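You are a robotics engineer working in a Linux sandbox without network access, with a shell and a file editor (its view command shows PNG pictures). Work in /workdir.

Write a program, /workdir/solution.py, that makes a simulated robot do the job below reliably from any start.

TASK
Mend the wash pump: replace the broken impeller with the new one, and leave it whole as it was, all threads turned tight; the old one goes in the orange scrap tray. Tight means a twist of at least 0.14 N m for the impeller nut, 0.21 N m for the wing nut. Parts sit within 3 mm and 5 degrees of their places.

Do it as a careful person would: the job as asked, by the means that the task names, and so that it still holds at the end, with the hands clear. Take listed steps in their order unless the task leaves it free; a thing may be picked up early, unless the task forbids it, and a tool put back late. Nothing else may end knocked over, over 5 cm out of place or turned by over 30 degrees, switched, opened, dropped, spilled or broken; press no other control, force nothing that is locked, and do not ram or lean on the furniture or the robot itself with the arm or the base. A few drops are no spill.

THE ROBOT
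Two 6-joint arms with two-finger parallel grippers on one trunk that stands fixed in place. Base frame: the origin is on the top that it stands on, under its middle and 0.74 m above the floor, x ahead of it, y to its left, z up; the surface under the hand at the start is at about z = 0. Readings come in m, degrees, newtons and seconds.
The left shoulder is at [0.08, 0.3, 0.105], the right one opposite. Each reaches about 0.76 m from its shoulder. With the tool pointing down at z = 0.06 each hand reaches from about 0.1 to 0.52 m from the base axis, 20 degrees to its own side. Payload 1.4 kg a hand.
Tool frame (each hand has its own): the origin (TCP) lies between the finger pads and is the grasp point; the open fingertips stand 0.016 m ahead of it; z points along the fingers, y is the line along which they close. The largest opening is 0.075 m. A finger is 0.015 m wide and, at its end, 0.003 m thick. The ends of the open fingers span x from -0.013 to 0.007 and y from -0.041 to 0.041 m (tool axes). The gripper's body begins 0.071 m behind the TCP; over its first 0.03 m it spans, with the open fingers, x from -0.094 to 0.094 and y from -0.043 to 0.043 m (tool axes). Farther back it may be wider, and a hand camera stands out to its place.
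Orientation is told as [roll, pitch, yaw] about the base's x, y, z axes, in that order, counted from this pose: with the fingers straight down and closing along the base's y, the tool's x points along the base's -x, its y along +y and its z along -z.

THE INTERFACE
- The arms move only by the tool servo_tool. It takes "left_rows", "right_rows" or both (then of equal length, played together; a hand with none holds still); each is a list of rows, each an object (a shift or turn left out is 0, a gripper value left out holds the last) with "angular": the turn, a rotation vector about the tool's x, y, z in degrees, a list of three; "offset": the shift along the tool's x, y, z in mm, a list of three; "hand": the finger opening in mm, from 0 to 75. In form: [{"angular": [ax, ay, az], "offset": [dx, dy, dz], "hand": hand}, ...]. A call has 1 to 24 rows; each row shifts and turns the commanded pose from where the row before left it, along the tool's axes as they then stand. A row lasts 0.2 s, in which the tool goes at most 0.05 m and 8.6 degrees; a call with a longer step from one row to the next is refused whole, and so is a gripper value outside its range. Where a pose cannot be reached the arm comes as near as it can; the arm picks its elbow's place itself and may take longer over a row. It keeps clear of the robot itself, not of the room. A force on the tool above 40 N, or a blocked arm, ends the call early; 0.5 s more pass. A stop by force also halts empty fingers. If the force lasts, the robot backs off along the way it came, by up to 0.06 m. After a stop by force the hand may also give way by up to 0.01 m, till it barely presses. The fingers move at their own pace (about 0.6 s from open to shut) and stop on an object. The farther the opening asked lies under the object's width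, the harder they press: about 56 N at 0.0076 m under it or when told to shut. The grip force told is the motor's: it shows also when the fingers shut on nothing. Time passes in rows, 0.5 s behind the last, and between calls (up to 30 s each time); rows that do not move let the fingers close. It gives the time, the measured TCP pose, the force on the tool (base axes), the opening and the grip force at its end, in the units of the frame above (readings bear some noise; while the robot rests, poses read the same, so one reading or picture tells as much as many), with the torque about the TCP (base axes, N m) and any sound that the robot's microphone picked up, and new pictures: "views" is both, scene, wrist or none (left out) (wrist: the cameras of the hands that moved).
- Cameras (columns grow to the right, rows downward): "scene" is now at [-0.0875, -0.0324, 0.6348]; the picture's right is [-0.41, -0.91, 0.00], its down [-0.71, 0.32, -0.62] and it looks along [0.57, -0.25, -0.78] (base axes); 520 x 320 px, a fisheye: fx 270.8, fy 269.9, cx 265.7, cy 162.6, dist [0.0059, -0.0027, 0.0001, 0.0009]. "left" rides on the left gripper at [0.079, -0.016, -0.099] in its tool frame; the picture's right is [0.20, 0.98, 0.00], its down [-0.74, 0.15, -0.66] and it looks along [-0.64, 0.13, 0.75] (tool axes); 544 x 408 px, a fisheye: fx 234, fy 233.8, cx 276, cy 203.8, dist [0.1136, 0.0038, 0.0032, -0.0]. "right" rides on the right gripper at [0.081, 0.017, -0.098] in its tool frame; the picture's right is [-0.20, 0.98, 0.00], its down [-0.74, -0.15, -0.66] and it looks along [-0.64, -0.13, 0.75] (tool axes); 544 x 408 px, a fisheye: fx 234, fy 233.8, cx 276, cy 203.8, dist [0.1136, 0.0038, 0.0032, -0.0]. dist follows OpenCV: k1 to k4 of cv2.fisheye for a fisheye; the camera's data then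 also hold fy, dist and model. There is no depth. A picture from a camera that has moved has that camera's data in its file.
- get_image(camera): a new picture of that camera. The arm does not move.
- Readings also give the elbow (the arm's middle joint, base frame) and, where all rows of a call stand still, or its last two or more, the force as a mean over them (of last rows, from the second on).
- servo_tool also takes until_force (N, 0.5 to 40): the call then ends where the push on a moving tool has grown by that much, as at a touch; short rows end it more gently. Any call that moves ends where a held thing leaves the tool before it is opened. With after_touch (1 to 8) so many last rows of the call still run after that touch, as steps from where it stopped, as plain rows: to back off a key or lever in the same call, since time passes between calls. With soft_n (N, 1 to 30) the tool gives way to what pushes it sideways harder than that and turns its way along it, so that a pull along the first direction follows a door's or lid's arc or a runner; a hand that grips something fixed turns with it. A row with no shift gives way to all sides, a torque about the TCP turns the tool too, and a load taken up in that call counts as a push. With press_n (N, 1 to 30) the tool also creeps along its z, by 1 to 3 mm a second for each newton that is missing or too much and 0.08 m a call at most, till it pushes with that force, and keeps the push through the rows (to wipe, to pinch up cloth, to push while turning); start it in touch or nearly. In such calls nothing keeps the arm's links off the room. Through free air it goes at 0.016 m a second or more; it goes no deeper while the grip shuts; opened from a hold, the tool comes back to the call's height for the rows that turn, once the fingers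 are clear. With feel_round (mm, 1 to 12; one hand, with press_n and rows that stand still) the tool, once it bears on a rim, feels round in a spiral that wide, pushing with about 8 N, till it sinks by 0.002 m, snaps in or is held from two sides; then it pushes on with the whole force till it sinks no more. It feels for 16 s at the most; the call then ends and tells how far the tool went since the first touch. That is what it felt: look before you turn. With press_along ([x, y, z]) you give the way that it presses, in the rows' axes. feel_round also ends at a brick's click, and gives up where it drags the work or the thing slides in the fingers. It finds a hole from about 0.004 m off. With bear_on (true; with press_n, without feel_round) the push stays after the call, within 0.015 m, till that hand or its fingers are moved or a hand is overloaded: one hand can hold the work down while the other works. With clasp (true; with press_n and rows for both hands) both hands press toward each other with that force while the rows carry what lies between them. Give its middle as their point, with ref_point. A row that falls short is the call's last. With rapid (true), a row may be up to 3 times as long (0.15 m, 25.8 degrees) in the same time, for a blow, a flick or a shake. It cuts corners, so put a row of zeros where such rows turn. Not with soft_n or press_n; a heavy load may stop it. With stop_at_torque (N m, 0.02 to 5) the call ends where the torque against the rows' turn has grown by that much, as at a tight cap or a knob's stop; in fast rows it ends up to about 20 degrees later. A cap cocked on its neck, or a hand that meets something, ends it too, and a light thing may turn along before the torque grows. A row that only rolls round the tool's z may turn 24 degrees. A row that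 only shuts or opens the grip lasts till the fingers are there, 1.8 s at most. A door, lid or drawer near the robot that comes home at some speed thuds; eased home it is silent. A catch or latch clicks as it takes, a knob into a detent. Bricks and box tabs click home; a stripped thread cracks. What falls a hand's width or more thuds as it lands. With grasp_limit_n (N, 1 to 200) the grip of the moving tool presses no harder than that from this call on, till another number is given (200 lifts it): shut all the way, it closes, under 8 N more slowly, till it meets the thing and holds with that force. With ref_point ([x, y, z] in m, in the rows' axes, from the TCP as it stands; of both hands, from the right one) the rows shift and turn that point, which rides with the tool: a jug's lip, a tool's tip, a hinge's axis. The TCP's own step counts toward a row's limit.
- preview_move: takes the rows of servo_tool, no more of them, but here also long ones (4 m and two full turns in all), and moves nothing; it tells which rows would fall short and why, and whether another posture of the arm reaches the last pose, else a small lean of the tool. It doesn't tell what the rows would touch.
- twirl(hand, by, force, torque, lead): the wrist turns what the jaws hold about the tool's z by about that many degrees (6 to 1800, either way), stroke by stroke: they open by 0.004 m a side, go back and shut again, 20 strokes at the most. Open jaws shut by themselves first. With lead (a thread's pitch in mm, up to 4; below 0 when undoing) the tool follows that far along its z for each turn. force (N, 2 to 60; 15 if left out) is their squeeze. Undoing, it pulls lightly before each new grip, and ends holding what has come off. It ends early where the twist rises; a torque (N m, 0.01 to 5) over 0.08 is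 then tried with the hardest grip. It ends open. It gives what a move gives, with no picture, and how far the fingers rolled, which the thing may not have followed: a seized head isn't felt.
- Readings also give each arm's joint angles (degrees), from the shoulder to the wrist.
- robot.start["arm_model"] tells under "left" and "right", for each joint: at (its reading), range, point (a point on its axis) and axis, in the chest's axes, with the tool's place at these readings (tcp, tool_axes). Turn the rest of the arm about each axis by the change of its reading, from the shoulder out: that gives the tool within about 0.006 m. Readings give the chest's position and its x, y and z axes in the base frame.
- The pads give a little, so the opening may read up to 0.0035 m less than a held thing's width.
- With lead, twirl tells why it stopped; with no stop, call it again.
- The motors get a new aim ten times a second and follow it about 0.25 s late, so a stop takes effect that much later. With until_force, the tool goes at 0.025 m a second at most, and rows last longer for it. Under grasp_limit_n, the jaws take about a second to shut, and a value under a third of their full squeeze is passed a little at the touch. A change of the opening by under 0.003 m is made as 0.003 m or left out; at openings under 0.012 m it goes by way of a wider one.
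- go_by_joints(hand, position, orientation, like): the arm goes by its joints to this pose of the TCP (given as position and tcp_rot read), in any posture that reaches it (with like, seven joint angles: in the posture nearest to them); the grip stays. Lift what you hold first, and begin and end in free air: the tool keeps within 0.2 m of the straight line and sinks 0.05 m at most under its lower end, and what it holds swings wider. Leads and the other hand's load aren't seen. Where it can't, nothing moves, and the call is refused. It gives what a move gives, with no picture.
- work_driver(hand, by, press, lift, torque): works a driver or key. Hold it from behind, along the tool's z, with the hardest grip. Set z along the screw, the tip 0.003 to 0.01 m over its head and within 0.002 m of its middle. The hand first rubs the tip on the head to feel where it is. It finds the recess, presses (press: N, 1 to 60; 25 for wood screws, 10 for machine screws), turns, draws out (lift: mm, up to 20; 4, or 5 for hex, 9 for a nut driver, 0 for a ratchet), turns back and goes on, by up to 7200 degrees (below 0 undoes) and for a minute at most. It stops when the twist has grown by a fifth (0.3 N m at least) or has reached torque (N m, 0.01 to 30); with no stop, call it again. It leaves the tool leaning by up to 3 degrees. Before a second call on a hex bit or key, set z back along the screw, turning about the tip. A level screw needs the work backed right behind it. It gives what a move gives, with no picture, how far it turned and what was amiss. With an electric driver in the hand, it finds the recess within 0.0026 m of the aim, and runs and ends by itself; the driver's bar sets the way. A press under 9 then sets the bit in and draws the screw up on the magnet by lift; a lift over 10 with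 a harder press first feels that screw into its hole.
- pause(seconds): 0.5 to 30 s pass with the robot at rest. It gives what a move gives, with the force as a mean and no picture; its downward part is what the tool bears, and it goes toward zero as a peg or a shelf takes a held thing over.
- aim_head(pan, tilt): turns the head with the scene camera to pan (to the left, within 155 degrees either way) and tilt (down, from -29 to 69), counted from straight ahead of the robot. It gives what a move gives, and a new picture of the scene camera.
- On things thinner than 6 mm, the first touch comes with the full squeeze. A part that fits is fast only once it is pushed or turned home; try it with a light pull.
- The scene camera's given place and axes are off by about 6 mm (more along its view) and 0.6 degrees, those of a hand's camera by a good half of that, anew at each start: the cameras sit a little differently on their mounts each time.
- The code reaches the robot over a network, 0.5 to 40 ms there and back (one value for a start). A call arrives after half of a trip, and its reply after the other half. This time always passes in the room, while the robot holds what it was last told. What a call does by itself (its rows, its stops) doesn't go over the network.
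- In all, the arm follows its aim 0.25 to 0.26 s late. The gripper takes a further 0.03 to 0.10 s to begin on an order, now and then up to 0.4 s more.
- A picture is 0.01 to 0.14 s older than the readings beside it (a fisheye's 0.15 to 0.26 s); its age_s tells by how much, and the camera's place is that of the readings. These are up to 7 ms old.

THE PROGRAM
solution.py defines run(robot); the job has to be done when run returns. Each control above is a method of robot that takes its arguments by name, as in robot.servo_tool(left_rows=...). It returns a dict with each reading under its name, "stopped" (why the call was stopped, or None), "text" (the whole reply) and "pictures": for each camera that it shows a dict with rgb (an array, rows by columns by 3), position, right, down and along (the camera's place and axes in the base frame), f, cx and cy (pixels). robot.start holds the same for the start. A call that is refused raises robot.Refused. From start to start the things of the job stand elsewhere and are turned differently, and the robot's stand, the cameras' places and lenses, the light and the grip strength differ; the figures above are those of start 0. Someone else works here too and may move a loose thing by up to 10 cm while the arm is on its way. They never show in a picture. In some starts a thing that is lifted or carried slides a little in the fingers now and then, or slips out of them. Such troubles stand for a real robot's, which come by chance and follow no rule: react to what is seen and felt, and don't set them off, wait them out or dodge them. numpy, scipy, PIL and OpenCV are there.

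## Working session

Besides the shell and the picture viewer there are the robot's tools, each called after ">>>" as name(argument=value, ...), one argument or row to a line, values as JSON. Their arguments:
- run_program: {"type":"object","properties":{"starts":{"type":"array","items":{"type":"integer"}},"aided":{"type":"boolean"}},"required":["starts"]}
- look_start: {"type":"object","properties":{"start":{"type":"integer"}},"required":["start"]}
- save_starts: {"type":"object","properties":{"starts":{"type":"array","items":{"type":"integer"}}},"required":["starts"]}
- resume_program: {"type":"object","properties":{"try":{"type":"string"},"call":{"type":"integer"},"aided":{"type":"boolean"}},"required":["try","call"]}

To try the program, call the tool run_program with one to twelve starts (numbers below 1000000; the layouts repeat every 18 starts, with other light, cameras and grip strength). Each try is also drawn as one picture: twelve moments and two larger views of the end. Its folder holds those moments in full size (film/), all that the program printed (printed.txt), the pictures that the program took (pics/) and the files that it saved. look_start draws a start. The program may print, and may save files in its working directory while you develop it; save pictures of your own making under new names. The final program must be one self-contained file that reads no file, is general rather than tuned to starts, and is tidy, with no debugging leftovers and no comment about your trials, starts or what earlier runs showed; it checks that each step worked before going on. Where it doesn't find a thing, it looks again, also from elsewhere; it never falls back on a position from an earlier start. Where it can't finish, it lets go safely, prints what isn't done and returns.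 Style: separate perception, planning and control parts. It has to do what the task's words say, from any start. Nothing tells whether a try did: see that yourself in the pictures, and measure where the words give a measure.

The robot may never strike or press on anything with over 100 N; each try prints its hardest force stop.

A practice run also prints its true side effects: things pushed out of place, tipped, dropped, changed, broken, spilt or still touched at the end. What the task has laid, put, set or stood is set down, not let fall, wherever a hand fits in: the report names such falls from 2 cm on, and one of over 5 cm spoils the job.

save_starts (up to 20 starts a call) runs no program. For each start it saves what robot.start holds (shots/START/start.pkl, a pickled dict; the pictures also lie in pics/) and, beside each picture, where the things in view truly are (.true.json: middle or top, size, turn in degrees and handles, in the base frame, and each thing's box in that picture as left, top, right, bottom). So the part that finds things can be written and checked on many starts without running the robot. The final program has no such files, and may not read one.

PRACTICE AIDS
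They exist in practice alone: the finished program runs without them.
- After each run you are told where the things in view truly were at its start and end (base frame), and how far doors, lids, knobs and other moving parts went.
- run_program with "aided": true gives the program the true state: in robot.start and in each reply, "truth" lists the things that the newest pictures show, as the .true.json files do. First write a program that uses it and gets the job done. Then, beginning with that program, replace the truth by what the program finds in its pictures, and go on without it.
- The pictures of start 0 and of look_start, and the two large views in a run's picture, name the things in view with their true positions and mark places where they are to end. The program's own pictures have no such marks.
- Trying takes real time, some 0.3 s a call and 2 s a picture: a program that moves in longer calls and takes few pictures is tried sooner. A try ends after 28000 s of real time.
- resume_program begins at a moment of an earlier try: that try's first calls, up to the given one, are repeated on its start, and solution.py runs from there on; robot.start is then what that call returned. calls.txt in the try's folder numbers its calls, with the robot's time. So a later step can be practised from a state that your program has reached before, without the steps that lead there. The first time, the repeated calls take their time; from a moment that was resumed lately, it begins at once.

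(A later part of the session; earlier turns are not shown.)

>>> run_program(
  starts=[5,12,2,7],
  aided=true,
)

```text
start 5: the program ran to its end; ended at 2001 s after 814 calls; force stops 0; side effects: none; picture: runs/030_start5/film.png
truly, at the start (base frame, m): new impeller middle [0.254, -0.142, 0.015], turned -99.0 degrees; guide ring middle [0.26, 0.05, 0.091], turned -90.0 degrees; pump housing middle [0.253, 0.05, 0.104], turned -90.0 degrees; wing nut middle [0.32, 0.05, 0.12], turned -90.0 degrees; wing nut middle [0.226, 0.099, 0.12], turned -90.0 degrees; wing nut middle [0.226, 0.001, 0.12], turned -90.0 degrees; scrap top [0.25, -0.26, 0.012], turned -90.0 degrees; orange scrap tray middle [0.25, -0.26, 0.019], turned -90.0 degrees; teal t-shirt middle [0.311, -0.517, 0.032], its own corners (two of the hem, then the upper outer ends) [[0.315, -0.596, 0.001], [0.307, -0.524, 0.001], [0.409, -0.468, 0.001], [0.234, -0.572, 0.001]], the middle of its top edge [0.333, -0.433, 0.005], 21% lying open; wash pump motor middle [0.26, 0.05, 0.065], turned -90.0 degrees; green parts board middle [0.27, 0.05, 0.004], turned -90.0 degrees; pump leaflet middle [0.595, 0.05, 0.133], turned -90.0 degrees
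truly, at the end (base frame, m): new impeller middle [0.254, -0.142, 0.015], turned -99.0 degrees; guide ring middle [0.306, 0.23, 0.045], turned -63.0 degrees; pump housing middle [0.237, 0.21, 0.038], turned -86.0 degrees; impeller nut middle [0.26, 0.05, 0.099], turned -90.0 degrees; wing nut middle [0.377, 0.199, 0.018], turned -178.0 degrees; wing nut middle [0.376, 0.258, 0.018], turned -165.0 degrees; wing nut middle [0.376, 0.318, 0.018], turned -155.0 degrees; broken impeller middle [0.26, 0.05, 0.085], turned -90.0 degrees; scrap top [0.25, -0.26, 0.012], turned -90.0 degrees; orange scrap tray middle [0.25, -0.26, 0.019], turned -90.0 degrees; teal t-shirt middle [0.309, -0.518, 0.03], its own corners (two of the hem, then the upper outer ends) [[0.315, -0.596, 0.001], [0.307, -0.524, 0.001], [0.409, -0.467, 0.001], [0.234, -0.572, 0.001]], the middle of its top edge [0.333, -0.433, 0.005], 20% lying open; wash pump motor middle [0.26, 0.05, 0.065], turned -90.0 degrees; green parts board middle [0.27, 0.05, 0.004], turned -90.0 degrees; pump leaflet middle [0.595, 0.05, 0.133], turned -90.0 degrees
wrong turn 121.5
pump yaw -1.2 nuts [89, 89, 89]
Trying to recover the wing nut: the wing nut cannot be found.
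RESULT wing nut ok calls 125-361
RESULT wing nut ok calls 430-480
RESULT wing nut ok calls 558-619
RESULT housing ok calls 654-680
Trying to recover the guide ring: the guide ring cannot be found.
stopped on purpose
t 2001 calls 814 cpu 790

start 12: the program ran to its end; ended at 2002 s after 598 calls; force stops 0; side effects: none; picture: runs/030_start12/film.png
truly, at the start (base frame, m): new impeller middle [0.18, -0.237, 0.015], turned -119.0 degrees; pump housing middle [0.253, -0.1, 0.104], turned -90.0 degrees; wing nut middle [0.32, -0.1, 0.12], turned -90.0 degrees; wing nut middle [0.226, -0.051, 0.12], turned -90.0 degrees; wing nut middle [0.226, -0.149, 0.12], turned -90.0 degrees; scrap top [0.217, -0.398, 0.012], turned -97.0 degrees; orange scrap tray middle [0.217, -0.398, 0.019], turned -97.0 degrees; wash pump motor middle [0.26, -0.1, 0.065], turned -90.0 degrees; green parts board middle [0.27, -0.1, 0.004], turned -90.0 degrees; pump leaflet middle [0.595, -0.1, 0.133], turned -90.0 degrees; teal t-shirt middle [0.311, -0.667, 0.032], its own corners (two of the hem, then the upper outer ends) [[0.315, -0.746, 0.001], [0.307, -0.674, 0.001], [0.409, -0.618, 0.001], [0.234, -0.722, 0.001]], the middle of its top edge [0.333, -0.583, 0.005], 21% lying open
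truly, at the end (base frame, m): new impeller middle [0.18, -0.237, 0.015], turned -119.0 degrees; pump housing middle [0.253, -0.1, 0.104], turned -90.0 degrees; wing nut middle [0.259, -0.094, 0.118], turned 143.0 degrees; wing nut middle [0.254, -0.159, 0.081], turned 68.0 degrees; scrap top [0.217, -0.398, 0.012], turned -97.0 degrees; wash pump motor middle [0.26, -0.1, 0.065], turned -90.0 degrees; green parts board middle [0.27, -0.1, 0.004], turned -90.0 degrees; orange scrap tray middle [0.217, -0.398, 0.019], turned -97.0 degrees; pump leaflet middle [0.595, -0.1, 0.133], turned -90.0 degrees
wrong turn -123.0
pump yaw 1.7 nuts [92, 92, 92]
RESULT wing nut ok calls 129-203
Trying to recover the wing nut: the wing nut cannot be found.
Trying to recover the wing nut: the wing nut cannot be found.
Trying to recover the wing nut: the wing nut cannot be found.
RESULT wing nut FAILED calls 282-504
Trying to recover the wing nut: neither hand can take the wing nut and bring it on.
Trying to recover the wing nut: neither hand can take the wing nut and bring it on.
stopped on purpose
t 2002 calls 598 cpu 1068

start 2: the program ran to its end; ended at 1646 s after 846 calls; force stops 0; side effects: none; picture: runs/030_start2/film.png
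truly, at the start (base frame, m): new impeller middle [0.289, -0.155, 0.015], turned 44.0 degrees; guide ring middle [0.26, 0.0, 0.091], turned -90.0 degrees; pump housing middle [0.253, 0.0, 0.104], turned -90.0 degrees; wing nut middle [0.32, 0.0, 0.12], turned -90.0 degrees; wing nut middle [0.226, 0.049, 0.12], turned -90.0 degrees; wing nut middle [0.226, -0.049, 0.12], turned -90.0 degrees; scrap top [0.25, -0.31, 0.012], turned -90.0 degrees; orange scrap tray middle [0.25, -0.31, 0.019], turned -90.0 degrees; teal t-shirt middle [0.311, -0.567, 0.032], its own corners (two of the hem, then the upper outer ends) [[0.315, -0.646, 0.001], [0.307, -0.574, 0.001], [0.409, -0.518, 0.001], [0.234, -0.622, 0.001]], the middle of its top edge [0.333, -0.483, 0.005], 21% lying open; wash pump motor middle [0.26, 0.0, 0.065], turned -90.0 degrees; green parts board middle [0.27, 0.0, 0.004], turned -90.0 degrees; pump leaflet middle [0.6, -0.013, 0.133], turned -89.0 degrees
truly, at the end (base frame, m): new impeller middle [0.289, -0.155, 0.015], turned 44.0 degrees; guide ring middle [0.345, 0.21, 0.044], turned -6.0 degrees; pump housing middle [0.294, 0.158, 0.038], turned -93.0 degrees; impeller nut middle [0.301, 0.084, 0.019], turned -55.0 degrees; wing nut middle [0.382, -0.16, 0.018], turned 46.0 degrees; wing nut middle [0.27, 0.1, 0.015], turned 25.0 degrees; wing nut middle [0.369, -0.236, 0.018], turned 31.0 degrees; broken impeller middle [0.26, 0.0, 0.085], turned -90.0 degrees; scrap top [0.25, -0.31, 0.012], turned -90.0 degrees; wash pump motor middle [0.26, 0.0, 0.065], turned -90.0 degrees; green parts board middle [0.27, 0.0, 0.004], turned -90.0 degrees; teal t-shirt middle [0.311, -0.567, 0.032], its own corners (two of the hem, then the upper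 outer ends) [[0.315, -0.646, 0.001], [0.307, -0.574, 0.001], [0.409, -0.518, 0.001], [0.234, -0.622, 0.001]], the middle of its top edge [0.333, -0.483, 0.005], 21% lying open; orange scrap tray middle [0.25, -0.31, 0.019], turned -90.0 degrees; pump leaflet middle [0.6, -0.013, 0.133], turned -90.0 degrees
wrong turn 121.5
pump yaw -1.3 nuts [89, 89, 89]
RESULT wing nut ok calls 129-201
Trying to recover the wing nut: neither hand can take the wing nut and bring it on.
Trying to recover the wing nut: neither hand can take the wing nut and bring it on.
Trying to recover the wing nut: neither hand can take the wing nut and bring it on.
RESULT wing nut FAILED calls 273-294
RESULT wing nut ok calls 372-400
Trying to recover the housing: something is in the way of the housing.
RESULT housing ok calls 438-474
RESULT guide ring ok calls 512-540
Trying to recover the guide ring: the guide ring cannot be found.
Trying to recover the guide ring: the guide ring cannot be found.
Trying to recover the guide ring: the guide ring cannot be found.
RESULT guide ring FAILED calls 554-717
Trying to take off the impeller nut: the place for the impeller nut is not free.
Trying to recover the impeller nut: neither hand can take the impeller nut and bring it on.
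Trying to recover the impeller nut: neither hand can take the impeller nut and bring it on.
Trying to recover the impeller nut: the fingers do not get hold of the impeller nut.
RESULT impeller nut FAILED calls 793-846
t 1646 calls 846 cpu 413

start 7: the program ran to its end; ended at 1792 s after 951 calls; force stops 0; side effects: none; picture: runs/030_start7/film.png
truly, at the start (base frame, m): new impeller middle [0.244, -0.212, 0.015], turned -5.0 degrees; pump housing middle [0.253, 0.0, 0.104], turned -90.0 degrees; wing nut middle [0.32, 0.0, 0.12], turned -90.0 degrees; wing nut middle [0.226, 0.049, 0.12], turned -90.0 degrees; wing nut middle [0.226, -0.049, 0.12], turned -90.0 degrees; scrap top [0.25, -0.31, 0.012], turned -90.0 degrees; orange scrap tray middle [0.25, -0.31, 0.019], turned -90.0 degrees; teal t-shirt middle [0.311, -0.567, 0.032], its own corners (two of the hem, then the upper outer ends) [[0.315, -0.646, 0.001], [0.307, -0.574, 0.001], [0.409, -0.518, 0.001], [0.234, -0.622, 0.001]], the middle of its top edge [0.333, -0.483, 0.005], 21% lying open; wash pump motor middle [0.26, 0.0, 0.065], turned -90.0 degrees; green parts board middle [0.27, 0.0, 0.004], turned -90.0 degrees; pump leaflet middle [0.595, 0.0, 0.133], turned -90.0 degrees
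truly, at the end (base frame, m): new impeller middle [0.244, -0.212, 0.015], turned -5.0 degrees; guide ring middle [0.385, 0.018, 0.025], turned 131.0 degrees; pump housing middle [0.239, 0.169, 0.038], turned -90.0 degrees; impeller nut middle [0.38, 0.197, 0.016], turned -54.0 degrees; wing nut middle [0.379, -0.146, 0.018], turned 46.0 degrees; wing nut middle [0.364, 0.155, 0.018], turned -5.0 degrees; wing nut middle [0.365, -0.221, 0.018], turned 35.0 degrees; broken impeller middle [0.26, 0.0, 0.085], turned -90.0 degrees; scrap top [0.25, -0.31, 0.012], turned -90.0 degrees; teal t-shirt middle [0.311, -0.567, 0.032], its own corners (two of the hem, then the upper outer ends) [[0.315, -0.646, 0.001], [0.307, -0.574, 0.001], [0.409, -0.518, 0.001], [0.234, -0.622, 0.001]], the middle of its top edge [0.333, -0.483, 0.005], 21% lying open; green parts board middle [0.27, 0.0, 0.004], turned -90.0 degrees; wash pump motor middle [0.26, 0.0, 0.065], turned -90.0 degrees; orange scrap tray middle [0.25, -0.31, 0.019], turned -90.0 degrees; pump leaflet middle [0.595, 0.0, 0.133], turned -90.0 degrees
wrong turn -123.0
pump yaw 0.1 nuts [90, 90, 90]
RESULT wing nut ok calls 127-154
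Trying to recover the wing nut: the wing nut has slipped out of the fingers.
RESULT wing nut ok calls 224-296
RESULT wing nut ok calls 373-399
RESULT housing ok calls 436-463
Trying to recover the guide ring: the guide ring cannot be found.
Trying to recover the guide ring: the guide ring cannot be found.
Trying to recover the guide ring: the guide ring cannot be found.
RESULT guide ring FAILED calls 498-716
Trying to recover the impeller nut: the fingers do not get hold of the impeller nut.
RESULT impeller nut ok calls 788-841
RESULT impeller nut ok calls 857-884
RESULT impeller nut ok calls 900-951
t 1792 calls 951 cpu 374
```

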